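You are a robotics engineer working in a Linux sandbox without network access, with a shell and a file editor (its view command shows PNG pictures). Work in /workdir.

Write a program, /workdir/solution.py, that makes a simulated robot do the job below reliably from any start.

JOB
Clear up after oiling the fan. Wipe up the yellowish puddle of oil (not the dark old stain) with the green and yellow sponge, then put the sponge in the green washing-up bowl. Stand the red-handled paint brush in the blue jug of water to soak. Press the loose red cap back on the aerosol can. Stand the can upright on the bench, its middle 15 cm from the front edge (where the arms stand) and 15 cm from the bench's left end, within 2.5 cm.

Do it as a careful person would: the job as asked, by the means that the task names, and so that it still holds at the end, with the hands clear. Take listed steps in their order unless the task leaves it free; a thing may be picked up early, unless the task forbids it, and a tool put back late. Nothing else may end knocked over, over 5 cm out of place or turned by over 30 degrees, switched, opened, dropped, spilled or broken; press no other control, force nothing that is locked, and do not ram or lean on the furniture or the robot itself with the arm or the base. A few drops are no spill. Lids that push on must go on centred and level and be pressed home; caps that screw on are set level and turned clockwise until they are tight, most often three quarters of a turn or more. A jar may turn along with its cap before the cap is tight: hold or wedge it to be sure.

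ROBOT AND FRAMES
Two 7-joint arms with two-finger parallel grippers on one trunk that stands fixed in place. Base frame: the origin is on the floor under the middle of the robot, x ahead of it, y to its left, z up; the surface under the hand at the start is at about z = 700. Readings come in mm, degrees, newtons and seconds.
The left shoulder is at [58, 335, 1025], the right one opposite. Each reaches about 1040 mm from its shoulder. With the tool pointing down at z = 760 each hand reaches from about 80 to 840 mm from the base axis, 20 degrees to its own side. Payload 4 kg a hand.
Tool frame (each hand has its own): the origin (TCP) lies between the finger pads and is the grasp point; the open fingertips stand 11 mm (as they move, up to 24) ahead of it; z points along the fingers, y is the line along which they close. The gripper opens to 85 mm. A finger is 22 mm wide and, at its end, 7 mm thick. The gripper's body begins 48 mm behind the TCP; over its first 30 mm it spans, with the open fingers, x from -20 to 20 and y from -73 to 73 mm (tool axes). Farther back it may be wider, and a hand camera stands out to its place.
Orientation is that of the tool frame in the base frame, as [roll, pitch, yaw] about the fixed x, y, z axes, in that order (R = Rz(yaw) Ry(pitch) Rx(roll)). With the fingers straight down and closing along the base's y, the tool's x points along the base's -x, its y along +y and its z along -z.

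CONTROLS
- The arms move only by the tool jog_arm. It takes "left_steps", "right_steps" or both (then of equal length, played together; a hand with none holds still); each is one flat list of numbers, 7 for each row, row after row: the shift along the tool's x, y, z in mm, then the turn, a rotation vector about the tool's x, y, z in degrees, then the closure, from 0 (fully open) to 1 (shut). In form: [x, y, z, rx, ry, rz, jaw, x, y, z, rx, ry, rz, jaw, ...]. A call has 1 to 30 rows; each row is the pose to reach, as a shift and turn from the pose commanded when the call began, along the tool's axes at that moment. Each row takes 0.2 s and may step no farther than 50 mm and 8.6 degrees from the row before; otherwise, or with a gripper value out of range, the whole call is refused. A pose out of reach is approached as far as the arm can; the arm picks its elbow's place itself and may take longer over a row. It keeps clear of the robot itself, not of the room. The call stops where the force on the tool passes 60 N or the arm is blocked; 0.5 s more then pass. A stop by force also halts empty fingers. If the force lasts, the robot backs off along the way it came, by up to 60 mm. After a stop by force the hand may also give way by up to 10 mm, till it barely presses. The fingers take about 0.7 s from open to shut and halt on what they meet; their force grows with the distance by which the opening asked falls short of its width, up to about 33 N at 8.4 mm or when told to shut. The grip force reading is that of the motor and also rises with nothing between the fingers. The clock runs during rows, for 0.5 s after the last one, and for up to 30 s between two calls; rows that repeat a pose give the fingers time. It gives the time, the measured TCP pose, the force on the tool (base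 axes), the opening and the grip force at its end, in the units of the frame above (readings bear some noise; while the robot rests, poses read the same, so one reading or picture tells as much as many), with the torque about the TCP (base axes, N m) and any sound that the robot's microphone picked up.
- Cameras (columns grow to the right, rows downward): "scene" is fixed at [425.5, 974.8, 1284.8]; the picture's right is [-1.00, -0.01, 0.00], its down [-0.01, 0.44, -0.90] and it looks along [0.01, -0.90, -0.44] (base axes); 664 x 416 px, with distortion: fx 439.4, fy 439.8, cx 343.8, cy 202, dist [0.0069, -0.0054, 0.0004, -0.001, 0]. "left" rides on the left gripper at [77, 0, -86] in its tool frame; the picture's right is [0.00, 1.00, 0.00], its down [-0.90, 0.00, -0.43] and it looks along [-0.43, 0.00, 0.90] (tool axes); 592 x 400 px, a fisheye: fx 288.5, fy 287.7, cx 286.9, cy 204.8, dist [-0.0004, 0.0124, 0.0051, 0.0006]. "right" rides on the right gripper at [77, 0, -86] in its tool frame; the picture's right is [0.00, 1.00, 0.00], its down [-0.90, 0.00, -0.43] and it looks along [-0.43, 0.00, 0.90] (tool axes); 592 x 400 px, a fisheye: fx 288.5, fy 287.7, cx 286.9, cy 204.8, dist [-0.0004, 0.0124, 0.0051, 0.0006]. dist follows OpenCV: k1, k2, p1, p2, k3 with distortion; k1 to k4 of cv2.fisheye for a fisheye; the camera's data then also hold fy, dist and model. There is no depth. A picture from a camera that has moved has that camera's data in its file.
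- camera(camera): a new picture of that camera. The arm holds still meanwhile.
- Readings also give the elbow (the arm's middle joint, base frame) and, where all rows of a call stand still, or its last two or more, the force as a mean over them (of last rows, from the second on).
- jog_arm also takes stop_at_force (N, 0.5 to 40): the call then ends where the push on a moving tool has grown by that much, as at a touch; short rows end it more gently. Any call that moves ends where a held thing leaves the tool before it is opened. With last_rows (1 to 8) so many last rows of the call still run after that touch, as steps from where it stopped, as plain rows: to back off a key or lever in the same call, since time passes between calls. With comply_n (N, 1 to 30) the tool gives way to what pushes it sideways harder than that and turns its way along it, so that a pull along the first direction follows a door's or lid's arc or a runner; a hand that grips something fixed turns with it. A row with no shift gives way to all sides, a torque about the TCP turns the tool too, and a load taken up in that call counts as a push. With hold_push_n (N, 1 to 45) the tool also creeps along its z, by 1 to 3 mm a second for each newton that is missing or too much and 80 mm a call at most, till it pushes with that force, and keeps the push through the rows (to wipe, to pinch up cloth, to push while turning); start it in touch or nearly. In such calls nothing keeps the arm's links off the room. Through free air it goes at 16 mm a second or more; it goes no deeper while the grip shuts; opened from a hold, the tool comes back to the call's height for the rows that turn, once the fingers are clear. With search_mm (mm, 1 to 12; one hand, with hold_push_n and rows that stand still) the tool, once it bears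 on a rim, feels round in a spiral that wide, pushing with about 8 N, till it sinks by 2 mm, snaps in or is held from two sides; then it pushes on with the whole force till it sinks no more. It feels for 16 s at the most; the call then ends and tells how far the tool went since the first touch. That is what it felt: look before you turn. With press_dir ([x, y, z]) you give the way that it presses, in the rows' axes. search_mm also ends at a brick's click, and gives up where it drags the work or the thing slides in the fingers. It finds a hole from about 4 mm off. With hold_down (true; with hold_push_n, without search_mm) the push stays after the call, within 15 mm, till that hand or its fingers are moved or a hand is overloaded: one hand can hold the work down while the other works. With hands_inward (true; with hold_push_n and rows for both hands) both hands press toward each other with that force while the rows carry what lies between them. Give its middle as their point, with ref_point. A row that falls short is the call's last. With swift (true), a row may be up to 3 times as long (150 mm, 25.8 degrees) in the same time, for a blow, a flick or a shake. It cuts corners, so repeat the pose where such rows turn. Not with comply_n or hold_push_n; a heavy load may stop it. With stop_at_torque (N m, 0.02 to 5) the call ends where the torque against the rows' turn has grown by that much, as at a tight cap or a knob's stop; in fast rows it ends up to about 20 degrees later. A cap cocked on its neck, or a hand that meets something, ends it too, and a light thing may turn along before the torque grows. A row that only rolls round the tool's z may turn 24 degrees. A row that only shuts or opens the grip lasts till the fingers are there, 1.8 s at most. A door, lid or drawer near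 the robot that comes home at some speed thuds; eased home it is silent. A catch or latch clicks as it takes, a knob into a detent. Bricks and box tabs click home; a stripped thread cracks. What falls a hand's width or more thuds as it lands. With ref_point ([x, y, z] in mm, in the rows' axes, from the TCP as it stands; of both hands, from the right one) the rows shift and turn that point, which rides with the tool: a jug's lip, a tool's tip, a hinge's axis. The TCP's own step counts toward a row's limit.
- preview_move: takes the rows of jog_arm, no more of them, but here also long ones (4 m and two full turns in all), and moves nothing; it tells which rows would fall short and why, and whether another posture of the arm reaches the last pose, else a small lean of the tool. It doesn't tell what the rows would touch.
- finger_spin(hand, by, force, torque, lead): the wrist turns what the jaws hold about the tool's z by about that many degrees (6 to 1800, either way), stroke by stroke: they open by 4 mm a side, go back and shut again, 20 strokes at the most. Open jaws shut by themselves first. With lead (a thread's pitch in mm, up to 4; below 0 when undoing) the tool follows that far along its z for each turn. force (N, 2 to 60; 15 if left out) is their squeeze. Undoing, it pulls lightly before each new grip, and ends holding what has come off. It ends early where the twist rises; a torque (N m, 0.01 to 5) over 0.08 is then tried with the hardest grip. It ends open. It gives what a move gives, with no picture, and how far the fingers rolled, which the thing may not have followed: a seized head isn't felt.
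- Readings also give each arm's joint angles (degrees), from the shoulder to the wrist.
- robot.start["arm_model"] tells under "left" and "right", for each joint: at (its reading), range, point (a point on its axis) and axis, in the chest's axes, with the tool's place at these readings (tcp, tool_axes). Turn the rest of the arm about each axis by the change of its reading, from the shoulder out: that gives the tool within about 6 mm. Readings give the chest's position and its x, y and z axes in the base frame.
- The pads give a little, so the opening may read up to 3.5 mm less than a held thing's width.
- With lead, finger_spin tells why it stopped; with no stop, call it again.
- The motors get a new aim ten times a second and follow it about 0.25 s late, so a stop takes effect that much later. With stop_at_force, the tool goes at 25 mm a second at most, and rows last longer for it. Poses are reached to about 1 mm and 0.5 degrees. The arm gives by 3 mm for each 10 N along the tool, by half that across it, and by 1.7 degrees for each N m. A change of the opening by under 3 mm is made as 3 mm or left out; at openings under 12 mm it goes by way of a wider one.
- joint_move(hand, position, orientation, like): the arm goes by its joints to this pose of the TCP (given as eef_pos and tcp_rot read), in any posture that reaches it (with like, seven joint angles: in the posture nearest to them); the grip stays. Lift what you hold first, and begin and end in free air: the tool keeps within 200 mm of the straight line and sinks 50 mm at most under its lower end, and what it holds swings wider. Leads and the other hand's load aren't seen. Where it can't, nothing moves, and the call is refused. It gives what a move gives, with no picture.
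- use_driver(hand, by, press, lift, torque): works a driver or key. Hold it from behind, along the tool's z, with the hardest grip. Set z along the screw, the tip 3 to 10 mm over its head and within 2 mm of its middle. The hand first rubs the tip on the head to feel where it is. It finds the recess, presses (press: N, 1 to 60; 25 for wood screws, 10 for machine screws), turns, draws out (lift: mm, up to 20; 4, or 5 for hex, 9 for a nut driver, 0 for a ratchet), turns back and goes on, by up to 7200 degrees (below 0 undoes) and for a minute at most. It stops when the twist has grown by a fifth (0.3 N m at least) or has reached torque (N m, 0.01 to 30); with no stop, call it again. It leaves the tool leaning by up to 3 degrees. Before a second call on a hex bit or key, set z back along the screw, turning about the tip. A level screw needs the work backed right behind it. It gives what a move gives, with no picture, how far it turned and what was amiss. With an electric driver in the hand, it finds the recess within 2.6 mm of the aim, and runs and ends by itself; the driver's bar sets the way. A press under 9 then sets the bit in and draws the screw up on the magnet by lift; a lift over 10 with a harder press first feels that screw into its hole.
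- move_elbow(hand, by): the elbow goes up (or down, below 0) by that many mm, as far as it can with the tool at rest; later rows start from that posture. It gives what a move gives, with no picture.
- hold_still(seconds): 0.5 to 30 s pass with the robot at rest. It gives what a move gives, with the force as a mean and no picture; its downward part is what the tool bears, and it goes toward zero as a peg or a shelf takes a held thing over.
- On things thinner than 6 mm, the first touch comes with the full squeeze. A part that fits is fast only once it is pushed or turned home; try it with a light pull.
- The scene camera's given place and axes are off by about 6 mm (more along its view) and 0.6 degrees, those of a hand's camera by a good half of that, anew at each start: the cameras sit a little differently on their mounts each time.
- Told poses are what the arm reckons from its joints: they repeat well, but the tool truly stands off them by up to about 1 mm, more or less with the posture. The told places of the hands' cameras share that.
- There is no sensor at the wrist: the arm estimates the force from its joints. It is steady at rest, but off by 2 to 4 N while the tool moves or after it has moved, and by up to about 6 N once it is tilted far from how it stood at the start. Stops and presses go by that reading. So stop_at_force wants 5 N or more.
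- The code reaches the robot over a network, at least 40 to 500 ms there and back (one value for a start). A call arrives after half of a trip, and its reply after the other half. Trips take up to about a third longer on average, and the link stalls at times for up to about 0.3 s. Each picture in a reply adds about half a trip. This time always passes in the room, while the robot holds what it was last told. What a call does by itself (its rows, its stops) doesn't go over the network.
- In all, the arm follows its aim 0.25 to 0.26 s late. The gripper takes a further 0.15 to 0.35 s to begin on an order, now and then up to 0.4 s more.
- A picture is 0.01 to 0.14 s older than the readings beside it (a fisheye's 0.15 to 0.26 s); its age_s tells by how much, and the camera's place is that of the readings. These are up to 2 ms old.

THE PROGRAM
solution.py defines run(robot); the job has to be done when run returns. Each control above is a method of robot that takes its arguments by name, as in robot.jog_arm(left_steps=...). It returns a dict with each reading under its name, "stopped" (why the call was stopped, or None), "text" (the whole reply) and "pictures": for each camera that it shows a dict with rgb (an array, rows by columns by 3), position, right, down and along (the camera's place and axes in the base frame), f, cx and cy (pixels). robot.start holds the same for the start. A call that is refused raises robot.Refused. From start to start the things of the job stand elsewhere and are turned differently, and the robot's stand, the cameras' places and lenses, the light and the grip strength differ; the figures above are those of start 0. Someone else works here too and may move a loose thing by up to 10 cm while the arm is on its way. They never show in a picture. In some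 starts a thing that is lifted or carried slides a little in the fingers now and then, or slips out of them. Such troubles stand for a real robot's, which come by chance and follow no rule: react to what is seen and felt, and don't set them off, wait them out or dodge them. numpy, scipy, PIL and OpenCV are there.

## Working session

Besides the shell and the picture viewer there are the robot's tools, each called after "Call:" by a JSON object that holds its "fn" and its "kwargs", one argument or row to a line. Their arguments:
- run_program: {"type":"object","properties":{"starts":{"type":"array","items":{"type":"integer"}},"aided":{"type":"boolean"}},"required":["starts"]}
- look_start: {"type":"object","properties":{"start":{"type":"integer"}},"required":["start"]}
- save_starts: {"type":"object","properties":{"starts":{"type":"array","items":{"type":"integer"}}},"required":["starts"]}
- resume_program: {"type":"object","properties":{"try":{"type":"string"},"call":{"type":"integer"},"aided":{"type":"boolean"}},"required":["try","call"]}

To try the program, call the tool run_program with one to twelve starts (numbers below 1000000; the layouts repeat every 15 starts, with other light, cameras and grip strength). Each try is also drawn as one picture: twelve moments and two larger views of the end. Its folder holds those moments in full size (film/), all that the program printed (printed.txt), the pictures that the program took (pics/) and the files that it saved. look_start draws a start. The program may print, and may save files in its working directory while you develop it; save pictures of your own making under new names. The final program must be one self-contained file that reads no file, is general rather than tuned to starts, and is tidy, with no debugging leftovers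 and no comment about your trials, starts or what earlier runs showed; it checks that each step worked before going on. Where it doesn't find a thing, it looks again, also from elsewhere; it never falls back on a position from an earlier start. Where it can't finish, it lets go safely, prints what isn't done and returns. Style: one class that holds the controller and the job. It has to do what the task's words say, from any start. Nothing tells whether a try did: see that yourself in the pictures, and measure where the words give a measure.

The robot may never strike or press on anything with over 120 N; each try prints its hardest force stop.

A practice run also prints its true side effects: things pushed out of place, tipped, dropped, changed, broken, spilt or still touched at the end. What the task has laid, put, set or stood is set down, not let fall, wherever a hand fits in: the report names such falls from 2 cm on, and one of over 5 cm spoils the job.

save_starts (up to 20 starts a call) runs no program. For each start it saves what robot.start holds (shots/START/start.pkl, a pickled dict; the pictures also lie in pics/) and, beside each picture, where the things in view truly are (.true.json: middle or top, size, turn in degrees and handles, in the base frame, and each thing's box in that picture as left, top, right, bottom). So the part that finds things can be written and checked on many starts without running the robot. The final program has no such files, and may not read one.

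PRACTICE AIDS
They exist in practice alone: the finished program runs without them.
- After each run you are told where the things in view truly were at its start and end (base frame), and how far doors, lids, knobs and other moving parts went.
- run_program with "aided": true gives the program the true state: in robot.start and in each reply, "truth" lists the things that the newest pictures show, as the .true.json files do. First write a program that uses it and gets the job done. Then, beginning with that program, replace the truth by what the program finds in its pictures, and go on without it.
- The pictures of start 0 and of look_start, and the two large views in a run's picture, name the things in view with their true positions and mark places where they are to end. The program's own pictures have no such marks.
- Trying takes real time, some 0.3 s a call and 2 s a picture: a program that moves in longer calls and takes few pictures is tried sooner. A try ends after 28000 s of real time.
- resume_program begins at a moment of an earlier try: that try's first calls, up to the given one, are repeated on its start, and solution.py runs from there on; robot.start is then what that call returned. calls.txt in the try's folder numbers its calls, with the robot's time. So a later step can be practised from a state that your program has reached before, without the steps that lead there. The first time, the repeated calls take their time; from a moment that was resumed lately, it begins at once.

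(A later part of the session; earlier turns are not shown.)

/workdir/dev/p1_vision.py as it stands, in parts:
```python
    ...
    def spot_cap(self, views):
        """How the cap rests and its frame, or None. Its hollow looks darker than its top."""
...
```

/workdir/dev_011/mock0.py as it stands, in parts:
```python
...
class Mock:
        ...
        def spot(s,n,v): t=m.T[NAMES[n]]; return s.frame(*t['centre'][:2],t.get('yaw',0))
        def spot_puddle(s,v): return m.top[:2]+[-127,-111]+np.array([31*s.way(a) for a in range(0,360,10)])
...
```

```bash
cd /workdir; sed -n 1,300p dev/p3_job.py
```

```text
    # --------------------------------------------------------- keeping track

    def survey(self):
        """Look over the bench with both hands, calibrate their cameras and note what is where."""
        views, first = [], {hand: self.look(hand) for hand in HANDS}
        for hand in HANDS:
            self.park(hand)
        for hand in ("right", "left"):
            own = [first[hand]] + [self.hover_camera(hand, x, y, z, (15, 0, 30), (heading,))
                                   for x, y, z, heading in TOURS[hand]]
            views += self.calibrate(hand, [view for view in own if view])
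        self.corner = self.search("bench's corner", self.spot_corner, views)
        self.things.update(filter(None, [self.spot_cap(views)]))
        for name in ("bowl", "jug", "brush", "sponge", "can"):
            frame = self.spot(name, views)
            if frame is not None:
                self.things[name] = frame
        self.oil = self.search("puddle", self.spot_puddle, views)
        self.bare_room = self.bare_top(views)

    def lookouts(self, first):
        """Two views of one place after another, beginning with the given one."""
        places = [(self.active, *first)]
        for hand in sorted(HANDS, key=lambda hand: hand != self.active):
            places += [(hand, x, SIDE[hand] * y) for x, y in ((420, 60), (780, 60), (740, 360), (380, 360))]
        for hand, x, y in places:
            ring = np.array([[*([x, y] + 130 * self.way(angle)), BENCH_Z] for angle in ANY_TURN])
            views = [view for view in (self.view_aside(hand, ring) for _ in range(2)) if view]
            if views:
                yield views

    def search(self, what, spot, views=()):
        """Find something in these views, or else by looking from other places."""
        for views in itertools.chain([views] * bool(views), self.lookouts(self.last_seen.get(what, (400, 200)))):
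            found = spot(views)
            if found is not None:
                return found
        raise RuntimeError(f"the {what} is nowhere to be seen")

    def find(self, name):
        if name not in self.things:
            self.things[name] = self.search(name, lambda views: self.spot(name, views))
        return self.things[name]

    def forget(self, name):
        self.last_seen[name] = self.things.pop(name)[:2, 3]

    def relocate(self, name, view):
        """The frame of a known thing in a new view, or None if the view doesn't show it."""
        old = self.things[name]
        if name == "can":
            return self.spot_can([view])

        def moved(x, y, yaw):
            return self.shift(x, y) @ self.shift(*old[:2, 3]) @ self.turn("z", yaw) @ self.shift(*-old[:2, 3]) @ old

        new = moved(*self.fit(name, [view], moved, [0, 0, 0], [5, 5, 0 if name in ROUND else 4]))
        self.last_score = self.likeness(view, name, new) or 0
        return new if (self.likeness(view, name, new) or 0) > 0.6 else self.spot(name, [view])

    def displaced(self, name, old, new):
        """How far a thing's outline has moved between two frames."""
        period = 360 if name == "brush" else 180
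        turned = abs((self.yaw_of(new) - self.yaw_of(old) + period / 2) % period - period / 2)
        return np.linalg.norm(new[:3, 3] - old[:3, 3]) + turned * (name not in ROUND)

    def refresh(self, view):
        """Follow the things in a view that were moved. Tells whether there were any."""
        moved = False
        for name, old in list(self.things.items()):
            if name in self.settled:
                continue
            if name == "can":
                doubtful = self.in_sight(view, self.carry(old, self.surface(name))) > 0.8
            else:
                likeness = self.likeness(view, name, old)
                doubtful = likeness is not None and likeness < 0.45
            new = self.relocate(name, view) if doubtful else None
            if (new is not None and self.displaced(name, old, new) > 15
                    and np.linalg.norm(new[:2, 3] - old[:2, 3]) < 160):
                self.things[name], moved = new, True
        return moved

    def review(self, name):
        """Look again at a thing and at what stands round it."""
        views = next(self.lookouts(self.find(name)[:2, 3]), [])
        for other in set(self.things) - self.settled:
            new = self.spot(other, views) if views else None
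            if new is not None:
                self.things[other] = new

    def inspect(self, hand, name):
        """Look at a thing until it is seen where it is thought to be. The can is seen from close above."""
        for _ in range(5):
            old = self.find(name)
            if name in ("can", "capped can"):
                view = self.hover_camera(hand, *old[:2, 3], BENCH_Z + CAN_HEIGHT + 165)
            else:
                view = self.view_aside(hand, self.carry(old, self.surface(name)))
            if view is None:
                raise RuntimeError(f"the {hand} hand gets no view of the {name}")
            self.refresh(view)
            new = self.relocate(name, view)
            if name == "can" and new is not None and self.displaced(name, old, new) < 15:
                new = self.nozzle_from_above(view, new)
            if new is None:
                self.forget(name)
                continue
            self.things[name] = new
            if self.displaced(name, old, new) < 15:
                return new
        raise RuntimeError(f"the {name} can't be made out")

    # -------------------------------------------------------------- handling

    def holds(self, hand, name):
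        return bool(self.load[hand]) and self.load[hand][0] == name

    def nearest_hand(self, name):
        place = self.find(name)[:2, 3]
        return min(HANDS, key=lambda hand: np.linalg.norm(place - self.arm(hand)[0][:2]))

    def overhead(self, hand, tool):
        return self.tool_frame(self.raised(hand, self.pose_of(tool, 0), OVERHEAD_Z))

    def cluttered(self, hand, name, tool):
        """Whether the open fingers would come down on something that is no part of the job."""
        points = self.carry(tool, self.hand_points(hand, GRIPS[name][0]))
        points = points[points[:, 2] < BENCH_Z + 40]
        return self.clutter_room is not None and (self.read_plan(self.clutter_room, points) < 4).any()

    def grip_frame(self, name, frame, z, turn, along, skew, pitch, roll):
        """The tool frame of a grip on a thing, with the lowest fingertip at the height z."""
        opening, width, _ = GRIPS[name]
        tips = np.vstack([self.gripper_blocks(span)[[0, 3], :4].reshape(-1, 3) for span in (width, opening)])
        tool = (frame @ self.shift(along) @ self.turn("z", turn + skew) @ self.turn("x", roll)
                @ self.turn("y", -pitch) @ self.turn("x", 180) @ self.shift(z=10 - self.tip_ahead(width)))
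        return self.shift(z=z - self.carry(tool, tips)[:, 2].min()) @ tool

    def grips(self, hand, name, style):
        """Plans to take a thing: high over it, just short of it, and at the grip."""
        opening = GRIPS[name][0]
        height, turns, places, skews, pitches, rolls = style[name]
        frame, tools, plans = self.find(name), [], []
        if frame[2, 2] < 0.9:
            return plans
        floor = BENCH_Z + BOWL_FLOOR * self.in_bowl(frame)
        for turn, along, skew, pitch, roll in itertools.product(turns, places, skews, pitches, rolls):
            tool = self.grip_frame(name, frame, floor + height, turn, along, skew, pitch, roll)
            if np.isfinite(self.strain(hand, tool)):
                tools.append((abs(along - places[0]) / 10 + abs(skew) / 4 + abs(pitch - pitches[0]) / 8
                              + abs(roll) / 1.5 + 25 * self.cluttered(hand, name, tool), tool))
        for cost, tool in sorted(tools, key=lambda pair: pair[0]):
            if len(plans) == 80 or cost >= 25 and style is FINE:
                break
            near = tool @ self.shift(z=-85)
            path = [self.overhead(hand, near), near, tool]
            swept = self.sweep_frames(self.hand_points(hand, opening), path)
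            room, graze = self.room(swept, skip=(name,)), max(3 - self.gap_to(name, swept), 0)
            if room > 3 and graze < 7 and swept[:, 2].min() > floor:
                plans.append((cost + max(25 - room, 0) / 2 + graze, path))
        return plans

    def in_bowl(self, frame):
        if "bowl" not in self.things:
            return False
        return bool((np.abs((np.linalg.inv(self.things["bowl"]) @ frame)[:2, 3]) < [130, 110]).all())

    def pick(self, hand, name, style):
        """Take a thing and lift it. Tells whether this hand could get it in this style."""
        opening, _, asked = GRIPS[name]
        for _ in range(6):
            self.opening[hand] = opening
            old, poses = self.find(name), self.go_to_best(hand, self.grips(hand, name, style))
            if not poses:
                break
            view, tool = self.look(hand), self.tool_frame(poses[2])
            moved, foreseen = self.refresh(view), self.cluttered(hand, name, tool)
            self.clutter_room = self.clutter(view)
            if moved or self.cluttered(hand, name, tool) and not foreseen:
                continue
            self.move(hand, poses[1])
            new = self.relocate(name, self.look(hand))
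            if new is None:
                self.forget(name)
                continue
            self.things[name] = new
            if self.displaced(name, old, new) > 15:
                continue
            if name in ROUND or new[:2, 0] @ old[:2, 0] < 0:
                new = self.frame(*new[:2, 3], self.yaw_of(old) if name in ROUND else self.yaw_of(new) + 180)
            near, grip = (self.pose_of(new @ np.linalg.inv(old) @ self.tool_frame(pose), pose[3])
                          for pose in poses[1:])
            self.move(hand, 0.6 * near + 0.4 * grip)
            self.move(hand, grip, 25, stop_at_force=10)
            if np.linalg.norm((self.pose(hand) - grip)[:3]) < 6:
                self.set_fingers(hand, asked)
                if self.gripping(hand):
                    self.load[hand] = name, np.linalg.inv(self.tool(hand)) @ new
                    del self.things[name]
                    self.move(hand, grip + [0, 0, CAN_LIFT, 0, 0, 0], 30)
                    if name != "capped can":
                        self.move(hand, near + [0, 0, 10, 0, 0, 0])
                    return True
                self.set_fingers(hand, opening)
            self.move(hand, near)
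        return False

    def let_go(self, hand):
        name, hold = self.load[hand]
        frame = self.tool(hand) @ hold
        upright = name != "brush" or frame[2, 2] > 0.9
        self.things[name] = self.frame(*frame[:2, 3], self.yaw_of(frame)) if upright else frame
        self.load[hand] = None
        self.set_fingers(hand, GRIPS[name][0])

    def bring(self, hand, places, skip=()):
        """Carry the load to the start of the best way for it, and return the hand's poses on that way.

        places gives the ways, each as a cost and a list of frames for the load.
        """
        for _ in range(5):
            name, hold = self.load[hand]
            points, plans = self.hand_points(hand, self.opening[hand] + 25), []
            for cost, frames in places():
                tools = [frame @ np.linalg.inv(hold) for frame in frames]
                if all(np.isfinite(self.strain(hand, tool)) for tool in tools):
                    room = self.room(self.sweep_frames(points, tools), skip)
                    if room > 4:
                        plans.append((cost + max(30 - room, 0) / 2, tools))
            poses = self.go_to_best(hand, plans)
            if not poses:
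                raise RuntimeError(f"the {hand} hand finds no way to set the {name} there")
            if not self.refresh(self.look(hand)) and self.load[hand][1] is hold:
                break
        return poses

    def set_down(self, hand, above, down):
        """Lower the load till it bears, let go and draw the hand back."""
        if above[2] > down[2] + 35:
            self.move(hand, down + (above - down) * 30 / (above[2] - down[2]), 90)
        if self.move(hand, down, 12, stop_at_force=7) and self.pose(hand)[2] > down[2] + 15:
            raise RuntimeError(f"something is in the way of the {self.load[hand][0]}")
        self.let_go(hand)
        pose = self.pose(hand)
        self.move(hand, self.pose_of(self.tool(hand) @ self.shift(z=-65), pose[3]), 70)

    def unhandy(self, hand, name, frame):
        """The cost of the plainest fine grip on a thing, if it lay there."""
        height, turns, *choices = FINE[name]
        points, costs = self.hand_points(hand, FULL_OPENING), [30]
        for turn in turns[::len(turns) // 4 or 1]:
            tool = self.grip_frame(name, frame, BENCH_Z + height, turn, *(choice[0] for choice in choices))
            if self.strain(hand, tool) < min(costs):
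                costs.append(self.strain(hand, tool) + max(25 - self.room(self.carry(tool, points)), 0))
        return min(costs)

    def put_aside(self, hand, taker):
        """Set the load down on a clean, free place that is handy for the taker."""
        name = self.load[hand][0]
        outline = self.surface(name)
        spine = np.linspace([outline[:, 0].min() + 20, 0, 0], [outline[:, 0].max() - 20, 0, 0], 9)

        def places():
            for x, y, yaw in itertools.product(range(70, 211, 35), range(-700, -60, 40), range(0, 360, 30)):
                frame = self.corner @ self.frame(x, y, yaw, 0)
                if self.read_plan(self.bare_room, self.carry(frame, spine)).min() > outline[:, 1].max() + 12:
                    room = self.room(self.carry(frame, outline))
                    cost = (np.linalg.norm(frame[:2, 3] - [400, SIDE[taker] * 100]) / 40 + max(90 - room, 0) / 8
                            + self.unhandy(taker, name, frame))
                    yield cost, [self.shift(z=z) @ frame for z in (CAN_LIFT if name == "capped can" else 45, -2)]

        self.set_down(hand, *self.bring(hand, places))

    def drag_nearer(self, hand, name):
        """Draw a low thing closer with the fingertips, or lay it flat. Tells whether this hand can."""
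        frame, plans, points = self.find(name), [], self.hand_points(hand, 0)
        outline = self.carry(frame, self.surface(name))
        middle = self.carry(frame, np.array([0, 0, SHAPES[name][0][6] / 2]))[:2]
        bearing = self.bearing(hand, middle)
        for lean, aside, slant in itertools.product(range(20, 61, 10), range(-40, 41, 20), range(-75, 76, 15)):
            tool = (self.frame(*middle, bearing + aside, outline[:, 2].max() - 12)
                    @ self.turn("y", -lean) @ self.turn("x", 180) @ self.shift(z=-self.tip_ahead(0)))
            pulls = [self.shift(*(-length * self.way(bearing + slant))) for length in (0, 30, 60, 90, 120)]
            room = min(self.room(np.vstack([self.carry(pull @ tool, points) for pull in pulls]), (name,)),
                       self.room(np.vstack([self.carry(pull, outline) for pull in pulls[1:]]), (name,)))
            lengthwise = abs(self.way(bearing + slant) @ frame[:2, 0])
            if room > 3:
                near = self.shift(z=45) @ tool
                cost = (lean / 10 + (abs(aside) + abs(slant)) / 20 + max(25 - room, 0) / 2
                        + 8 * abs(lengthwise - frame[2, 2]))
                plans.append((cost, [self.overhead(hand, near), near, tool, pulls[-1] @ tool]))
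        self.opening[hand] = 0
        poses = self.go_to_best(hand, plans)
        if poses and not self.refresh(self.look(hand)):
            _, near, down, end = poses
            self.move(hand, near)
            self.move(hand, down, 12, stop_at_force=7)
            end[2] = self.pose(hand)[2]
```

```bash
cd /workdir; sed -n 300,570p dev/p3_job.py; cat dev/tail.py dev/mock0.py dev/build.sh dev/lg.sh
```

```text
            end[2] = self.pose(hand)[2]
            self.move(hand, end, 25, stop_at_force=18)
            self.move(hand, self.pose(hand) + [0, 0, 60, 0, 0, 0])
            self.forget(name)
        return bool(poses)

    def fetch(self, hand, name):
        """Get a thing into a hand in a fine grip; if need be, it is first moved to a handier place."""
        for _ in range(5):
            self.clutter_room = None
            for holder in HANDS:
                if self.load[holder] and not (holder == hand and self.holds(hand, name)):
                    self.put_aside(holder, hand)
            if self.holds(hand, name) or self.pick(hand, name, FINE):
                return
            helpers = sorted(HANDS, key=lambda helper: min(
                [cost + self.strain(helper, frames[-1]) for cost, frames in self.grips(helper, name, ROUGH)],
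                default=1000 + (helper != self.nearest_hand(name))))
            helper = next((helper for helper in helpers if self.pick(helper, name, ROUGH)), None)
            if helper:
                self.put_aside(helper, hand)
            elif "cap" in name or not any(self.drag_nearer(helper, name) for helper in helpers):
                break
        self.review(name)
        raise RuntimeError(f"the {name} is out of reach")

    # --------------------------------------------------------------- the job

    def strokes(self, oil):
        """Ways for the sponge over these points: above, down, and the corners of its sweep."""
        for yaw, share in itertools.product(ANY_TURN, (1.0, 0.6, 0.2)):
            frame = self.frame(*oil.mean(0), yaw)
            local = (oil - frame[:2, 3]) @ frame[:2, :2]
            frame = frame @ self.shift(*(local.min(0) + local.max(0)) / 2)
            along, across = share * np.clip(np.ptp(local, axis=0) / 2 - [20, 0], [8, 18], 60)
            yield 25 * (1 - share), [frame @ self.shift(*offset) for offset in (
                (0, 0, 150), (0, 0, 0), (along, across, 0), (along, -across, 0),
                (-along, -across, 0), (-along, across, 0))]

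    def wipe_oil(self):
        hand = self.nearest_hand("bowl")
        self.fetch(hand, "sponge")
        for turn in range(6):
            view = self.hover_camera(hand, *self.oil.mean(0), 1050)
            if view is None:
                raise RuntimeError("the puddle is out of reach")
            self.refresh(view)
            oil = self.oil_left(view)
            if turn and not len(oil):
                return
            oil = oil if turn else np.vstack([self.oil, oil])
            _, down, first, second, third, _ = self.bring(hand, lambda: self.strokes(oil))
            tips = self.carry(self.tool_frame(down), self.gripper_blocks(self.opening[hand]).reshape(-1, 3))
            down[2] += BENCH_Z + max(6 - turn, 3) - tips[:, 2].min()
            self.move(hand, down + [0, 0, 30, 0, 0, 0])
            self.move(hand, down, 15, stop_at_force=15)
            down = self.pose(hand)
            phases = np.linspace(0, 2 * np.pi, 31)[1:]
            self.jog(hand, [down] * 8)
            self.jog(hand, down + np.outer(np.sin(phases), second - third) / 2
                     + np.outer(np.sin(3 * phases), first - second) / 2)
            self.move(hand, down + [0, 0, 30, 0, 0, 0], 60)
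        raise RuntimeError("oil is left on the bench")

    def stow_sponge(self):
        hand = self.nearest_hand("bowl")

        def places():
            bowl, hold = self.things["bowl"], self.load[hand][1]
            for x, y, yaw, tilt in itertools.product(range(-75, 76, 25), range(-60, 61, 30), ANY_TURN[::2],
                                                     (0, -10, 10)):
                frame = bowl @ self.frame(x, y, yaw, BOWL_FLOOR + 0.8 * abs(tilt)) @ self.turn("y", tilt)
                above = self.overhead(hand, frame @ np.linalg.inv(hold)) @ hold
                yield np.hypot(x, y) / 60 + abs(tilt) / 2, [above, frame]

        if self.load[hand] or not self.in_bowl(self.find("sponge")) or self.grips(hand, "sponge", FINE):
            self.fetch(hand, "sponge")
            self.inspect(hand, "bowl")
            self.set_down(hand, *self.bring(hand, places))
            self.rise(hand, OVERHEAD_Z)
            seen = self.relocate("sponge", self.look(hand))
            self.forget("sponge")
            self.inspect(hand, "bowl")
            if (seen is None or not self.in_bowl(seen)) and not self.in_bowl(self.find("sponge")):
                raise RuntimeError("the sponge isn't in the bowl")
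        self.things.pop("sponge", None)

    def brush_in_jug(self, hand):
        """Look from two sides whether the brush stands in the jug."""
        jug, parts = self.find("jug"), self.coloured_parts("brush")
        points = self.carry(jug, np.vstack([self.surface("jug"), self.surface("jug") + [0, 0, 60]]))
        views = [view for view in (self.view_aside(hand, points) for _ in range(2)) if view]

        def leaning(ahead, aside, yaw, pitch):
            return (self.frame(*jug[:2, 3], yaw) @ self.shift(ahead, aside, 4) @ self.turn("y", pitch)
                    @ self.shift(-110, 0, -8))

        start = max(([15, 0, yaw, 65] for yaw in ANY_TURN),
                    key=lambda values: self.overlap(views, parts, leaning(*values)))
        values = self.fit("brush", views, leaning, start, [8, 8, 8, 4])
        scores = [self.likeness(view, "brush", leaning(*values)) or 0 for view in views]
        self.last_score = scores, values
        if np.hypot(*values[:2]) > 70 or values[3] < 45 or sum(scores) < 0.6 or min(scores) < 0.1:
            return False
        self.things["brush"] = leaning(*values)
        self.settled |= {"brush", "jug"}
        return True

    def soak_brush(self):
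        hand = self.nearest_hand("jug")

        def places():
            jug = self.things["jug"]
            for yaw in ANY_TURN:
                foot = self.frame(*jug[:2, 3], yaw) @ self.shift(8)
                brush = foot @ self.turn("y", 72) @ self.shift(-110, 0, -8)
                facing_spout = abs((yaw - self.yaw_of(jug) + 180) % 360 - 180) < 40
                yield 4 * facing_spout, [self.shift(z=z) @ brush for z in (JUG_HEIGHT + 40, 6)]

        lost_at = self.last_seen.get("brush", np.inf)
        if ("brush" not in self.things and np.linalg.norm(lost_at - self.find("jug")[:2, 3]) < 160
                and self.brush_in_jug(hand)):
            return
        self.fetch(hand, "brush")
        self.inspect(hand, "jug")
        above, down = self.bring(hand, places, skip=("jug",))
        self.move(hand, above - [0, 0, 25, 0, 0, 0])
        if self.move(hand, down + [0, 0, 30, 0, 0, 0], 25, stop_at_force=7):
            raise RuntimeError("the brush doesn't go into the jug")
        self.set_down(hand, self.pose(hand), down)
        self.rise(hand, 1000)
        if not self.brush_in_jug(hand):
            self.forget("brush")
            raise RuntimeError("the brush doesn't stand in the jug")

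    def press(self, hand, depth, forces):
        """Press down ever harder till the cap snaps; the arm's own give comes on top of the depth."""
        start = self.pose(hand)
        for force in forces:
            if not self.snapped:
                self.move(hand, start - [0, 0, depth + 0.35 * force, 0, 0, 0], 16, stop_at_force=force)

    def right_cap(self, hand):
        """If the cap has fallen over, turn it by quarters: take it at a slant, set it down at the other slant."""
        rests = list(CAP_RESTS)
        for _ in range(6):
            name = next((name for name in rests if name in self.things), None)
            if name is None:
                name, self.things[name] = self.search("cap", self.spot_cap)
            if name == "cap":
                return
            self.fetch(hand, name)
            tool, turned = self.tool(hand), rests[rests.index(name) + 1]
            x, y, z = self.carry(tool @ self.load[hand][1], np.array([0, 0, CAP_RESTS[name]]))
            frame = self.frame(x, y, self.yaw_of(tool), z) @ self.turn("y", -90) @ self.shift(z=-CAP_RESTS[turned])
            self.load[hand] = turned, np.linalg.inv(tool) @ frame
            self.put_aside(hand, hand)
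            if turned == "cap":
                self.forget("cap")
        raise RuntimeError("the cap can't be turned the right way up")

    def place_cap(self, hand):
        """Set the cap on the can, centred and level, and press it while it is held."""
        if not self.holds(hand, "cap"):
            self.right_cap(hand)
        self.fetch(hand, "cap")
        self.inspect(hand, "can")
        seat = CAPPED_HEIGHT - CAP_HEIGHT

        def places():
            for yaw in ANY_TURN:
                yield 0, [self.frame(*self.things["can"][:2, 3], yaw, BENCH_Z + z)
                          for z in (CAN_HEIGHT + 25, seat - 9)]

        above, down = self.bring(hand, places, skip=("can",))
        self.snapped = False
        self.move(hand, down + [0, 0, 22, 0, 0, 0], 20, stop_at_force=7)
        touched = self.move(hand, down, 8, stop_at_force=6)
        if not self.snapped and (not touched or self.pose(hand)[2] > down[2] + 19):
            self.move(hand, above)
            self.put_aside(hand, hand)
            self.forget("cap")
            raise RuntimeError("the cap doesn't find its seat")
        self.press(hand, 5, (20,))
        self.load[hand] = None
        self.things["capped can"] = self.things.pop("can")
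        self.set_fingers(hand, FULL_OPENING)
        self.move(hand, above + [0, 0, 15, 0, 0, 0])

    def press_cap(self, hand):
        """Press the middle of the cap with the shut fingers till it snaps."""
        can = self.inspect(hand, "capped can")
        self.set_fingers(hand, 0)
        top = np.array([*can[:2, 3], BENCH_Z + CAPPED_HEIGHT + self.tip_ahead(0), self.pose(hand)[3], 0, 0])
        self.move(hand, top + [0, 0, 18, 0, 0, 0])
        if not self.move(hand, top - [0, 0, 8, 0, 0, 0], 10, stop_at_force=6):
            raise RuntimeError("the fingers missed the cap")
        self.press(hand, 25, (20, 32, 40))
        self.move(hand, top + [0, 0, 30, 0, 0, 0])
        self.set_fingers(hand, FULL_OPENING)

    def cap_can(self):
        name = "capped can" if "capped can" in self.things else "can"
        over = self.shift(z=CAN_HEIGHT + 80) @ self.find(name) @ self.turn("x", 180)
        hand = "left" if self.strain("left", over) < 2 else self.nearest_hand(name)
        if name == "can":
            self.place_cap(hand)
        if not self.snapped:
            self.press_cap(hand)
        if not self.snapped:
            if self.pick(hand, "capped can", FINE):
                hold = self.load[hand][1]
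                self.things["can"] = self.frame(*(self.tool(hand) @ hold)[:2, 3])
                self.load[hand] = "cap", hold @ self.shift(z=CAPPED_HEIGHT - CAP_HEIGHT)
            raise RuntimeError("the cap doesn't snap on")

    def stand_can(self):
        goal = (self.corner @ self.shift(EDGE_DISTANCE, -EDGE_DISTANCE))[:2, 3]

        def places():
            for yaw in ANY_TURN:
                yield 0, [self.frame(*goal, yaw, BENCH_Z + z) for z in (CAN_LIFT, -6)]

        if not self.snapped:
            raise RuntimeError("the can can't be carried by its cap")
        self.fetch("left", "capped can")
        self.set_down("left", *self.bring("left", places))
        can = self.inspect("left", "capped can")
        if np.linalg.norm(can[:2, 3] - goal) > 12:
            raise RuntimeError("the can stands off its place")

    def withdraw(self):
        """After a setback: take the active hand up, and set down what it still holds."""
        hand = self.active
        if not self.load[hand]:
            self.set_fingers(hand, FULL_OPENING)
        if not self.holds(hand, "capped can"):
            self.rise(hand, OVERHEAD_Z + 40)
        if self.load[hand]:
            self.put_aside(hand, hand)

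    def attempt(self, step, tries=1):
        """Tells whether a step worked within so many tries."""
        for _ in range(tries):
            try:
                step()
                return True
            except (RuntimeError, self.robot.Refused) as trouble:
                print("Setback:", trouble)
                if step != self.withdraw:
                    self.attempt(self.withdraw, 2)
        return False

    def run(self):
        steps = [("wiping up the oil", self.wipe_oil),
                 ("putting the sponge in the bowl", self.stow_sponge),
                 ("standing the brush in the jug", self.soak_brush),
                 ("pressing the cap on the can", self.cap_can),
                 ("standing the can in its place", self.stand_can)]
        surveyed = self.attempt(self.survey)
        undone = [label for label, step in steps if not (surveyed and self.attempt(step, 4))]
        self.attempt(lambda: self.park(self.active))
        print("Not done: " + "; ".join(undone) if undone else "The job is done.")


import builtins


def print(*a):
    with open('trace.txt', 'a') as f: builtins.print(*a, file=f)
    if str(a[0]).startswith(('Setback', 'Not done', 'The job')): builtins.print(*a)


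def _f(v):
    if isinstance(v, np.ndarray) and v.shape == (4, 4):
        return f"({v[0,3]:.0f},{v[1,3]:.0f},{v[2,3]:.0f} {BenchClearer.yaw_of(v):.0f}d)"
    if isinstance(v, np.ndarray):
        return str(v.round(1).tolist()) if v.size < 8 else f"[{len(v)} pts {v.mean(0).round().tolist() if len(v) else ''}]"
    if isinstance(v, SimpleNamespace): return f"v{getattr(v, 'n', '')}"
    if v is FINE: return 'FINE'
    if v is ROUGH: return 'ROUGH'
    if callable(v): return 'fn'
    if isinstance(v, (list, tuple)): return '[' + ','.join(_f(x) for x in v[:3]) + ']'
    if isinstance(v, (float, np.floating)): return f"{v:.2f}"
    return str(v)


class Traced(BenchClearer):
    last_score = None

    def jog(self, hand, poses, **options):
        try:
            return super().jog(hand, poses, **options)
        finally:
            s = self.state
            extra = {k: v for k, v in s.items() if not k.startswith(('left_', 'right_', 'chest')) and 'joints allow' not in k and not k.startswith('stopped in') and k not in ('text', 'pictures', 'truth', 'clock', 'arm_model') and v is not None}
            if 'as much as was asked' in extra.get('stopped', ''): extra['stopped'] = 'TOUCH'
            print(f"#{self.robot.n} {s['clock']:.0f}s/{time.time() - T0:.0f} {hand[0]} {self.pose(hand).round(1).tolist()} F{s[hand + '_ft_force']} o{s[hand + '_opening']} g{s[hand + '_grasp_force']} q{[round(q) for q in s[hand + '_joint angles']]}".replace(', ', ' '), list(options.values()) or '', extra or '')

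    def look(self, hand):
        load = self.load[hand]
        view = super().look(hand)
        view.n = self.robot.n
        print(f"#{self.robot.n} look {hand}", ('SLID ' + _f((self.load[hand][1] @ np.linalg.inv(load[1]))[:3, 3]) + _f(Rotation.from_matrix((self.load[hand][1] @ np.linalg.inv(load[1]))[:3, :3]).as_rotvec(degrees=True))) if load is not self.load[hand] else '')
        with open('views.pkl', 'ab') as f:
            pickle.dump((self.robot.n, hand, view.picture, view.tool, view.opening, self.mount[hand], self.white[hand], dict(self.things), load), f)
        return view


def _trace(name, enter):
    inner = getattr(BenchClearer, name, None)
    if inner is None: return
    def call(self, *a, **k):
        head = f"{name}({','.join(_f(x) for x in a)})"
        if enter: print('>', head)
        self.last_score = None
        r = inner(self, *a, **k)
        if (r is not None and r is not False) or not enter and name != 'refresh' or self.last_score is not None and name != 'refresh':
            print('  =', head, _f(r), '' if self.last_score is None else 'q' + _f(self.last_score))
        return r
    setattr(Traced, name, call)


for _n in 'inspect wipe_oil stow_sponge soak_brush cap_can stand_can place_cap right_cap press_cap pick put_aside drag_nearer withdraw swing'.split(): _trace(_n, True)
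for _n in 'brush_in_jug spot_cap spot relocate refresh nozzle_from_above spot_corner spot_puddle oil_left'.split(): _trace(_n, False)


class Counting:
    def __init__(self, robot):
        self._r, self.n = robot, 0

    def __getattr__(self, k):
        v = getattr(self._r, k)
        if k in ('start', 'Refused'):
            return v
        def call(**a):
            self.n += 1
            r = v(**a)
            if k == 'preview_move' and 'fall short' in r['text']: print('   preview:', r['text'][:170])
            return r
        return call


import time, pickle
T0 = time.time()


def run(robot):
    Traced(Counting(robot)).run()
import sys,pickle,json,copy,os; sys.path.insert(0,'/workdir')
import numpy as np
from scipy.spatial.transform import Rotation
import solution as S
NAMES={'sponge':'sponge','bowl':'washing up bowl','brush':'paint brush','jug':'measuring jug','can':'penetrating oil can','cap':'lid'}
class Refused(Exception): pass
class Mock:
    Refused=Refused
    def __init__(s,n):
        s.start=pickle.load(open(f'/workdir/shots/{n}/start.pkl','rb')); s.s={k:v for k,v in s.start.items() if k not in('pictures','arm_model')}
        s.T={t['name']:t for k in ('left','right','scene') for t in json.load(open(f'/workdir/shots/{n}/pics/000_{k}.true.json'))['things']}
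        s.top=np.array(s.T['clear left end of the bench']['top']); s.T['lid']={'centre':s.top+[65,-150,0]}
        c=np.array(s.T['sponge']['corners']); d=c[2]-c[1]; d2=c[1]-c[0]; d=d if np.hypot(*d[:2])>np.hypot(*d2[:2]) else d2; s.T['sponge']['yaw']=np.degrees(np.arctan2(d[1],d[0]))
    def F(s,h):
        F=np.eye(4); F[:3,:3]=Rotation.from_euler('xyz',s.s[h+'_tcp_rot'],degrees=True).as_matrix(); F[:3,3]=s.s[h+'_eef_pos']; return F
    def jog_arm(s,**a):
        s.s=dict(s.s); s.s['stopped']=None
        for h in('left','right'):
            if h+'_steps' in a:
                r=np.array(a[h+'_steps']).reshape(-1,7); assert 1<=len(r)<=30
                assert np.linalg.norm(np.diff(np.vstack([[0,0,0],r[:,:3]]),axis=0),axis=1).max()<=50
                R=Rotation.from_rotvec(np.vstack([[0,0,0],r[:,3:6]]),degrees=True); assert np.degrees((R[:-1].inv()*R[1:]).magnitude()).max()<=8.6
                F=s.F(h); D=np.eye(4); D[:3,:3]=R[-1].as_matrix(); D[:3,3]=r[-1,:3]; F=F@D
                s.s[h+'_eef_pos']=F[:3,3].tolist(); s.s[h+'_tcp_rot']=Rotation.from_matrix(F[:3,:3]).as_euler('xyz',degrees=True).tolist()
                q=list(s.s[h+'_joint angles']); F0=s.F(h)@np.linalg.inv(D)
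                for row,Rr in zip(r,R[1:]):
                    D[:3,:3]=Rr.as_matrix(); q[6]=-S.SIDE[h]*B.pose_of(F0@D,-S.SIDE[h]*q[6])[3]
                s.s[h+'_joint angles']=q; s.s[h+'_opening']=round(max(85*(1-r[-1,6]),10)); s.s['clock']+=0.2*len(r)+.7; s.s[h+'_grasp_force']=5
                if a.get('stop_at_force')==6: s.s['stopped']='as much as was asked'
                if a.get('stop_at_force')==20: s.s['heard']='snap'
        return s.s
    def joint_move(s,hand,position,orientation,like):
        s.s=dict(s.s); s.s[hand+'_eef_pos']=position; s.s[hand+'_tcp_rot']=orientation; s.s[hand+'_joint angles']=like; s.s['clock']+=4; return s.s
    def preview_move(s,**a): return {'text':'ok'}
    def hold_still(s,**a): return s.s
    def camera(s,camera):
        p=dict(s.start['pictures'][camera]); D=s.F(camera)@np.linalg.inv(F0[camera])
        p['position']=D[:3,:3]@np.array(p['position'])+D[:3,3]
        for k in ('right','down','along'): p[k]=D[:3,:3]@np.array(p[k])
        return {'pictures':{camera:p}}
if __name__=='__main__':
    os.chdir('/tmp')
    m=Mock(int(sys.argv[1]))
    class T(S.Traced):
        def calibrate(s,h,v): return v
        n_oil=0
        def spot(s,n,v): t=m.T[NAMES[n]]; return s.frame(*t['centre'][:2],t.get('yaw',0))
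        def spot_puddle(s,v): return m.top[:2]+[-127,-111]+np.array([31*s.way(a) for a in range(0,360,10)])
        def spot_corner(s,v): return s.frame(*(m.top[:2]+[-255,270]))
        def bare_top(s,v):
            V=[s.make_view(h,m.start['pictures'][h],F0[h],85) for h in S.HANDS]; return S.BenchClearer.bare_top(s,V)
        def fit(s,n,v,f,st,steps): return np.array(st,float)
        def likeness(s,*a): return 1
        def relocate(s,n,v): return s.things[n]
        def brush_in_jug(s,h): return True
        def clutter(s,v): return None
        def project_off(s): pass
        def oil_left(s,v): return np.zeros((0,2))
        def nozzle_from_above(s,v,f): return f
    B=T(S.Counting(m)); F0={h:m.F(h) for h in S.HANDS}; B.run()
    os.remove("views.pkl"); os.rename("trace.txt",f"trace{sys.argv[1]}.txt"); print(round(m.s["clock"]))
#!/bin/bash
cd /workdir; cat dev/p0_head.py dev/p1_vision.py dev/p2_motion.py dev/p3_job.py ${1:-dev/tail.py} > solution.py; python3 -c "import ast;ast.parse(open('/workdir/solution.py').read())"; wc -l solution.py
#!/bin/bash
# lg.sh run from to  : compact log
f=/workdir/runs/$1/trace.txt; [ -f $f ] || f=/workdir/runs/$1/printed.txt
sed -E "s/, 'stopped in row.*/}/; s/\{'stopped': 'TOUCH'\}/TOUCH/; s/([0-9])\.[0-9]( |\]|,)/\1\2/g; s/s\/[0-9]+ /s /" $f | awk -v a=${2:-0} -v b=${3:-99999} '/^#/{n=substr($1,2)+0} n>=a && n<=b' | cut -c1-${4:-130}
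```

```bash
cd /workdir; python3 - <<'E'
p='dev/mock0.py'; s=open(p).read()
s=s.replace("        def spot_puddle(s,v)","        def spot_cap(s,v):\n            s.ncap=getattr(s,'ncap',0)+1\n            return ('upturned cap' if len(sys.argv)>2 and s.ncap==1 else 'cap'), s.spot('cap',v)\n        def spot_puddle(s,v)")
open(p,'w').write(s)
E
dev/build.sh; nproc; for n in 0 3 8; do ( time python3 dev/mock0.py $n ) 2>&1 | tr '\n' ' '; echo; done; time python3 dev/mock0.py 8 up; grep -n "" /tmp/trace8.txt | sed -n '/right_cap/,/press_cap/p' | cut -c1-150 | head -80
```

```text
1530 solution.py
2
The job is done. 264  real	0m14.906s user	0m13.886s sys	0m0.417s 
The job is done. 263  real	0m14.195s user	0m13.868s sys	0m0.205s 
The job is done. 260  real	0m11.704s user	0m11.430s sys	0m0.201s 
The job is done.
329
128:> right_cap(left)
129:> pick(left,upturned cap,FINE)
130:> swing(right,[480.0, -520.0, 1060.0, 0.0, 0.0, 0.0])
131:#127 194s/11 r [343.0 -299.3 1060.0 -90.0 -0.0 -57.0] F[0.0 0.0 0.0] o60 g5 q[-24 25 0 75 0 85 -90]  
132:  = swing(right,[480.0, -520.0, 1060.0, 0.0, 0.0, 0.0]) True 
133:#130 203s/11 l [555.5 89.7 910.0 -60.0 24.0 -41.6] F[0.0 0.0 0.0] o85 g5 q[-24 25 0 75 0 85 60]  
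134:#131 look left 
135:#132 204s/11 l [555.5 89.7 783.9 -60.0 24.0 -41.6] F[0.0 0.0 0.0] o85 g5 q[-24 25 0 75 0 85 60]  
136:#133 look left 
137:#134 205s/11 l [568.2 67.8 761.2 -60.0 24.0 -41.6] F[0.0 0.0 0.0] o85 g5 q[-24 25 0 75 0 85 60]  
138:#135 208s/11 l [587.1 35.0 727.0 -60.0 24.0 -41.6] F[0.0 0.0 0.0] o85 g5 q[-24 25 0 75 0 85 60] [10] 
139:#136 210s/11 l [587.1 35.0 727.0 -60.0 24.0 -41.6] F[0.0 0.0 0.0] o59 g5 q[-24 25 0 75 0 85 60]  
140:#137 211s/11 l [587.1 35.0 739.0 -60.0 24.0 -41.6] F[0.0 0.0 0.0] o59 g5 q[-24 25 0 75 0 85 60]  
141:#138 212s/11 l [555.5 89.7 793.9 -60.0 24.0 -41.6] F[0.0 0.0 0.0] o59 g5 q[-24 25 0 75 0 85 60]  
142:  = pick(left,upturned cap,FINE) True 
143:> put_aside(left,left)
144:#140 214s/13 l [555.5 89.7 940.0 -60.0 24.0 -41.6] F[0.0 0.0 0.0] o59 g5 q[-24 25 0 75 0 85 60]  
145:#141 220s/13 l [410.0 186.0 940.0 -90.0 0.0 42.0] F[0.0 0.0 0.0] o59 g5 q[-24 25 0 75 0 85 90]  
146:#142 221s/13 l [410.0 186.0 783.7 -90.0 0.0 42.0] F[0.0 0.0 0.0] o59 g5 q[-24 25 0 75 0 85 90]  
147:#143 look left 
148:#144 223s/13 l [410.0 186.0 766.7 -90.0 0.0 42.0] F[0.0 0.0 0.0] o59 g5 q[-24 25 0 75 0 85 90]  
149:#145 226s/13 l [410.0 186.0 736.7 -90.0 0.0 42.0] F[0.0 0.0 0.0] o59 g5 q[-24 25 0 75 0 85 90] [7] 
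150:#146 227s/13 l [410.0 186.0 736.7 -90.0 0.0 42.0] F[0.0 0.0 0.0] o85 g5 q[-24 25 0 75 0 85 90]  
151:#147 229s/13 l [410.0 142.5 785.0 -90.0 0.0 42.0] F[0.0 0.0 0.0] o85 g5 q[-24 25 0 75 0 85 90]  
152:> pick(left,lying cap,FINE)
153:#149 231s/13 l [410.0 142.5 910.0 -90.0 0.0 42.0] F[0.0 0.0 0.0] o85 g5 q[-24 25 0 75 0 85 90]  
154:#150 235s/13 l [410.0 258.9 910.0 -90.0 -0.0 -48.0] F[0.0 0.0 0.0] o85 g5 q[-24 25 0 75 0 85 90]  
155:#151 look left 
156:#152 237s/13 l [410.0 258.9 794.9 -90.0 -0.0 -48.0] F[0.0 0.0 0.0] o85 g5 q[-24 25 0 75 0 85 90]  
157:#153 look left 
158:#154 238s/13 l [410.0 233.6 772.2 -90.0 -0.0 -48.0] F[0.0 0.0 0.0] o85 g5 q[-24 25 0 75 0 85 90]  
159:#155 241s/13 l [410.0 195.7 738.0 -90.0 -0.0 -48.0] F[0.0 0.0 0.0] o85 g5 q[-24 25 0 75 0 85 90] [10] 
160:#156 242s/13 l [410.0 195.7 738.0 -90.0 -0.0 -48.0] F[0.0 0.0 0.0] o59 g5 q[-24 25 0 75 0 85 90]  
161:#157 243s/13 l [410.0 195.7 750.0 -90.0 -0.0 -48.0] F[0.0 0.0 0.0] o59 g5 q[-24 25 0 75 0 85 90]  
162:#158 245s/13 l [410.0 258.9 804.9 -90.0 -0.0 -48.0] F[0.0 0.0 0.0] o59 g5 q[-24 25 0 75 0 85 90]  
163:  = pick(left,lying cap,FINE) True 
164:> put_aside(left,left)
165:#160 246s/17 l [410.0 258.9 940.0 -90.0 -0.0 -48.0] F[0.0 0.0 0.0] o59 g5 q[-24 25 0 75 0 85 90]  
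166:#161 252s/17 l [414.4 147.5 940.0 -30.0 -36.4 21.0] F[0.0 0.0 0.0] o59 g5 q[-24 25 0 75 0 85 30]  
167:#162 254s/17 l [414.4 147.5 773.7 -30.0 -36.4 21.0] F[0.0 0.0 0.0] o59 g5 q[-24 25 0 75 0 85 30]  
168:#163 look left 
169:#164 255s/17 l [414.4 147.5 756.7 -30.0 -36.4 21.0] F[0.0 0.0 0.0] o59 g5 q[-24 25 0 75 0 85 30]  
170:#165 259s/17 l [414.4 147.5 726.7 -30.0 -36.4 21.0] F[0.0 0.0 0.0] o59 g5 q[-24 25 0 75 0 85 30] [7] 
171:#166 260s/17 l [414.4 147.5 726.7 -30.0 -36.4 21.0] F[0.0 0.0 0.0] o85 g5 q[-24 25 0 75 0 85 30]  
172:#167 262s/17 l [452.0 125.7 775.0 -30.0 -36.4 21.0] F[0.0 0.0 0.0] o85 g5 q[-24 25 0 75 0 85 30]  
173:#168 look left 
174:#170 264s/17 l [452.0 125.7 910.0 -30.0 -36.4 21.0] F[0.0 0.0 0.0] o85 g5 q[-24 25 0 75 0 85 30]  
175:#171 267s/17 l [483.3 431.0 994.0 -30.0 0.0 -0.0] F[0.0 0.0 0.0] o85 g5 q[-24 25 0 75 0 85 30]  
176:#172 look left 
177:#173 look left 
178:#175 269s/17 l [614.0 356.7 994.0 -60.0 0.0 -0.0] F[0.0 0.0 0.0] o85 g5 q[-24 25 0 75 0 85 60]  
179:#176 look left 
180:> pick(left,cap,FINE)
181:#178 272s/18 l [590.0 30.0 910.0 -60.0 0.0 -0.0] F[0.0 0.0 0.0] o85 g5 q[-24 25 0 75 0 85 60]  
182:#179 look left 
183:#180 273s/18 l [590.0 30.0 816.7 -60.0 0.0 -0.0] F[0.0 0.0 0.0] o85 g5 q[-24 25 0 75 0 85 60]  
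184:#181 look left 
185:#182 275s/18 l [590.0 30.0 782.7 -60.0 0.0 -0.0] F[0.0 0.0 0.0] o85 g5 q[-24 25 0 75 0 85 60]  
186:#183 277s/18 l [590.0 30.0 731.7 -60.0 0.0 -0.0] F[0.0 0.0 0.0] o85 g5 q[-24 25 0 75 0 85 60] [10] 
187:#184 279s/18 l [590.0 30.0 731.7 -60.0 0.0 -0.0] F[0.0 0.0 0.0] o59 g5 q[-24 25 0 75 0 85 60]  
188:#185 280s/18 l [590.0 30.0 743.7 -60.0 0.0 -0.0] F[0.0 0.0 0.0] o59 g5 q[-24 25 0 75 0 85 60]  
189:#186 282s/18 l [590.0 30.0 826.7 -60.0 0.0 -0.0] F[0.0 0.0 0.0] o59 g5 q[-24 25 0 75 0 85 60]  
190:  = pick(left,cap,FINE) True 
191:> inspect(left,can)
192:#188 283s/18 l [590.0 30.0 940.0 -60.0 0.0 -0.0] F[0.0 0.0 0.0] o59 g5 q[-24 25 0 75 0 85 60]  
193:#189 286s/18 l [353.0 31.0 941.0 -90.0 0.0 -0.0] F[0.0 0.0 0.0] o59 g5 q[-24 25 0 75 0 85 90]  
194:#190 look left 
195:  = inspect(left,can) (353,-46,700 26d) 
196:#192 287s/18 l [353.0 -46.0 918.7 -90.0 0.0 -0.0] F[0.0 0.0 0.0] o59 g5 q[-24 25 0 75 0 85 90]  
197:#193 look left 
198:#194 290s/18 l [353.0 -46.0 874.7 -90.0 0.0 -0.0] F[0.0 0.0 0.0] o59 g5 q[-24 25 0 75 0 85 90] [7] 
199:#195 294s/18 l [353.0 -46.0 852.7 -90.0 0.0 -0.0] F[0.0 0.0 0.0] o59 g5 q[-24 25 0 75 0 85 90] [6] {'stopped': 'TOUCH'}
200:#196 295s/18 l [353.0 -46.0 840.7 -90.0 0.0 -0.0] F[0.0 0.0 0.0] o59 g5 q[-24 25 0 75 0 85 90] [20] {'heard': 'snap'}
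201:#197 297s/18 l [353.0 -46.0 840.7 -90.0 0.0 -0.0] F[0.0 0.0 0.0] o85 g5 q[-24 25 0 75 0 85 90]  {'heard': 'snap'}
202:#198 298s/18 l [353.0 -46.0 933.7 -90.0 0.0 -0.0] F[0.0 0.0 0.0] o85 g5 q[-24 25 0 75 0 85 90]  {'heard': 'snap'}
203:> stand_can()
204:> pick(left,capped can,FINE)
205:#200 299s/18 l [353.0 -46.0 942.7 -94.0 0.0 -0.0] F[0.0 0.0 0.0] o85 g5 q[-24 25 0 75 0 85 94]  {'heard': 'snap'}
206:#201 look left 
207:#202 300s/18 l [353.0 -46.0 942.7 -94.0 0.0 -0.0] F[0.0 0.0 0.0] o85 g5 q[-24 25 0 75 0 85 94]  {'heard': 'snap'}
real	0m18.724s
user	0m18.119s
sys	0m0.212s
```

```bash
cd /workdir; dev/lg.sh 011_start83 140 215 150; sed -n 150,175p runs/011_start83/calls.txt | cut -c1-150
```

```text
#141 255s r [512 -160 1060 -89 0 -29] F[0 0 0] o60 g0 q[43 35 14 62 18 98 -120]  
  = swing(right,[480, -520, 1060, 0, 0, 0]) True 
#144 268s l [588 30 909 6 -0 0] F[-1 1 0] o85 g0 q[28 47 -4 60 3 73 -38]  
#145 look left 
#146 269s l [588 30 816 6 0 -0] F[-0 0 0] o85 g0 q[28 53 -4 67 3 60 -38]  
#147 look left 
  = relocate(cap,v147) (588,29,700 7d) q0.86
#148 270s l [588 29 783 6 0 -0] F[-0 1 -0] o85 g0 q[28 55 -3 68 3 56 -38]  
#149 273s l [588 29 732 6 -0 0] F[-0 0 1] o85 g0 q[28 60 -3 69 3 52 -38] [10] 
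#150 275s l [588 29 733 6 -0 0] F[-0 0 3] o61 g9 q[28 60 -3 69 3 52 -38]  
#151 276s l [588 29 743 6 -0 0] F[0 0 0] o61 g8 q[28 59 -3 69 3 53 -38]  
#152 278s l [587 29 827 6 -0 0] F[-0 1 0] o61 g8 q[28 52 -3 66 3 62 -38]  
  = pick(left,cap,FINE) True q0.86
> inspect(left,can)
#154 279s l [587 30 940 6 -0 0] F[-0 0 -0] o61 g8 q[28 46 -3 57 2 77 -37]  
#156 283s l [480 -40 940 44 0 -0] F[-0 1 1] o54 g0 q[43 38 4 71 -3 70 -84]  
#156 283s l [480 -40 940 44 0 -0] F[-0 1 1] o54 g0 q[43 38 4 71 -3 70 -84]  
Setback: the cap slipped out of the left hand
> withdraw()
#157 285s l [480 -39 940 44 0 -0] F[-0 1 1] o85 g0 q[43 38 4 71 -3 70 -84]  
#159 286s l [481 -39 949 44 0 -0] F[-1 0 0] o85 g0 q[43 38 4 70 -3 72 -84]  
> cap_can()
> place_cap(left)
> pick(left,cap,FINE)
#160 look left 
#162 290s l [552 239 994 -30 -0 0] F[-1 0 0] o85 g0 q[4 29 -11 78 6 74 15]  
#163 look left 
#164 look left 
#166 293s l [519 133 976 -29 13 -7] F[0 1 0] o85 g0 q[12 20 -14 98 5 48 3]  
#167 look left 
  = spot(cap,[v163,v167]) (361,37,700 2d) q0.89
#169 299s l [360 37 910 76 -0 -0] F[-1 0 1] o85 g0 q[50 24 9 104 -5 53 -116]  
#170 look left 
  = relocate(can,v170) (352,-48,700 0d) q0.45
#171 301s l [361 36 816 76 0 0] F[-0 1 0] o85 g0 q[50 33 8 110 -7 38 -114]  
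#172 look left 
  = relocate(cap,v172) (367,36,700 2d) q0.89
#173 302s l [366 36 782 76 0 0] F[-0 0 2] o85 g0 q[49 38 7 110 -8 33 -113]  
#174 305s l [366 35 745 76 -0 -0] F[-0 0 2] o85 g0 q[47 42 5 112 -10 26 -110] [10] TOUCH
#175 306s l [365 34 817 76 0 0] F[1 0 0] o85 g0 q[51 34 9 109 -8 38 -114]  
#177 308s l [366 36 909 91 -0 0] F[0 1 0] o85 g0 q[55 25 16 103 -8 54 -127]  
#178 look left 
  = relocate(can,v178) (354,-46,700 0d) q0.44
#179 310s l [366 36 815 92 -0 0] F[0 0 0] o85 g0 q[53 34 13 109 -12 39 -124]  
#180 look left 
  = relocate(cap,v180) (368,36,700 2d) q0.89
#181 311s l [368 36 783 92 0 -0] F[0 0 1] o85 g0 q[52 38 12 110 -14 33 -123]  
#182 314s l [368 35 745 91 0 -0] F[-1 0 2] o85 g0 q[50 42 10 112 -16 27 -120] [10] TOUCH
#183 315s l [368 36 816 91 -0 0] F[-1 2 -0] o85 g0 q[54 34 14 109 -13 39 -123]  
#185 317s l [367 34 910 91 -0 0] F[-1 1 0] o85 g0 q[56 25 18 102 -9 54 -127]  
#186 look left 
  = relocate(can,v186) (354,-48,700 0d) q0.45
#187 319s l [367 37 815 91 0 0] F[0 1 1] o85 g0 q[54 34 15 109 -13 38 -123]  
#188 look left 
  = relocate(cap,v188) (368,36,700 2d) q0.88
#189 320s l [368 36 783 91 -0 0] F[0 0 1] o85 g0 q[53 38 13 110 -15 34 -121]  
#190 323s l [368 35 745 91 0 -0] F[-0 1 2] o85 g0 q[51 42 11 111 -17 27 -119] [10] TOUCH
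#191 324s l [368 36 817 91 0 0] F[-0 0 0] o85 g0 q[55 34 16 109 -14 39 -122]  
#193 326s l [368 36 909 91 0 -0] F[-0 1 0] o85 g0 q[57 25 19 103 -10 54 -125]  
#194 look left 
  = relocate(can,v194) (354,-48,700 0d) q0.45
#195 328s l [367 36 815 91 -0 -0] F[-0 0 1] o85 g0 q[55 34 16 109 -15 39 -121]  
#196 look left 
  = relocate(cap,v196) (367,36,700 2d) q0.89
#197 329s l [368 34 782 91 -0 -0] F[-0 1 0] o85 g0 q[54 38 14 110 -16 34 -120]  
#198 332s l [367 36 745 91 0 -0] F[-1 1 1] o85 g0 q[52 42 12 112 -19 27 -118] [10] TOUCH
#199 333s l [367 34 817 91 0 0] F[-0 1 -0] o85 g0 q[56 34 18 108 -15 40 -122]  
#201 334s l [367 35 909 92 -0 0] F[-1 0 -0] o85 g0 q[59 25 21 103 -11 54 -125]  
#202 look left 
  = relocate(can,v202) (352,-48,700 0d) q0.45
#203 336s l [367 35 816 91 -0 -0] F[-1 0 1] o85 g0 q[56 34 18 109 -16 39 -120]  
#204 look left 
  = relocate(cap,v204) (367,36,700 2d) q0.89
#205 338s l [367 34 782 91 -0 -0] F[-0 1 1] o85 g0 q[54 38 16 110 -18 34 -119]  
#206 340s l [367 35 745 91 0 -0] F[-0 0 0] o85 g0 q[52 43 13 112 -20 28 -116] [10] TOUCH
#207 342s l [367 35 817 91 0 0] F[-0 1 0] o85 g0 q[57 34 19 109 -16 39 -120]  
#209 343s l [367 34 909 91 -0 0] F[-0 2 0] o85 g0 q[60 26 23 102 -12 55 -124]  
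#210 look left 
  = relocate(can,v210) (354,-48,700 0d) q0.45
#211 345s l [368 35 816 91 -0 -0] F[-0 0 0] o85 g0 q[56 34 19 109 -17 39 -119]  
#212 look left 
  = relocate(cap,v212) (367,36,700 2d) q0.89
#213 346s l [366 35 783 91 0 -0] F[-1 1 1] o85 g0 q[55 38 17 111 -19 34 -117]  
#214 349s l [367 35 745 91 0 -0] F[-1 2 1] o85 g0 q[53 43 14 112 -22 27 -115] [10] TOUCH
#215 351s l [365 35 816 92 -0 0] F[-0 0 1] o85 g0 q[58 35 20 109 -17 40 -120]  
  = pick(left,cap,FINE) False q0.89
> pick(left,cap,ROUGH)
150 275.3 s jog_arm
151 276.3 s jog_arm
152 277.5 s jog_arm
153 277.7 s preview_move
154 279.3 s jog_arm
155 281.6 s jog_arm
156 283.0 s jog_arm
157 284.8 s jog_arm
158 284.9 s preview_move
159 285.9 s jog_arm
160 286.0 s camera
161 286.5 s preview_move
162 290.1 s jog_arm
163 290.3 s camera
164 290.5 s camera
165 290.9 s preview_move
166 292.6 s jog_arm
167 292.7 s camera
168 293.2 s preview_move
169 298.6 s jog_arm
170 298.7 s camera
171 300.6 s jog_arm
172 300.7 s camera
173 301.9 s jog_arm
174 304.7 s jog_arm
175 305.9 s jog_arm
```

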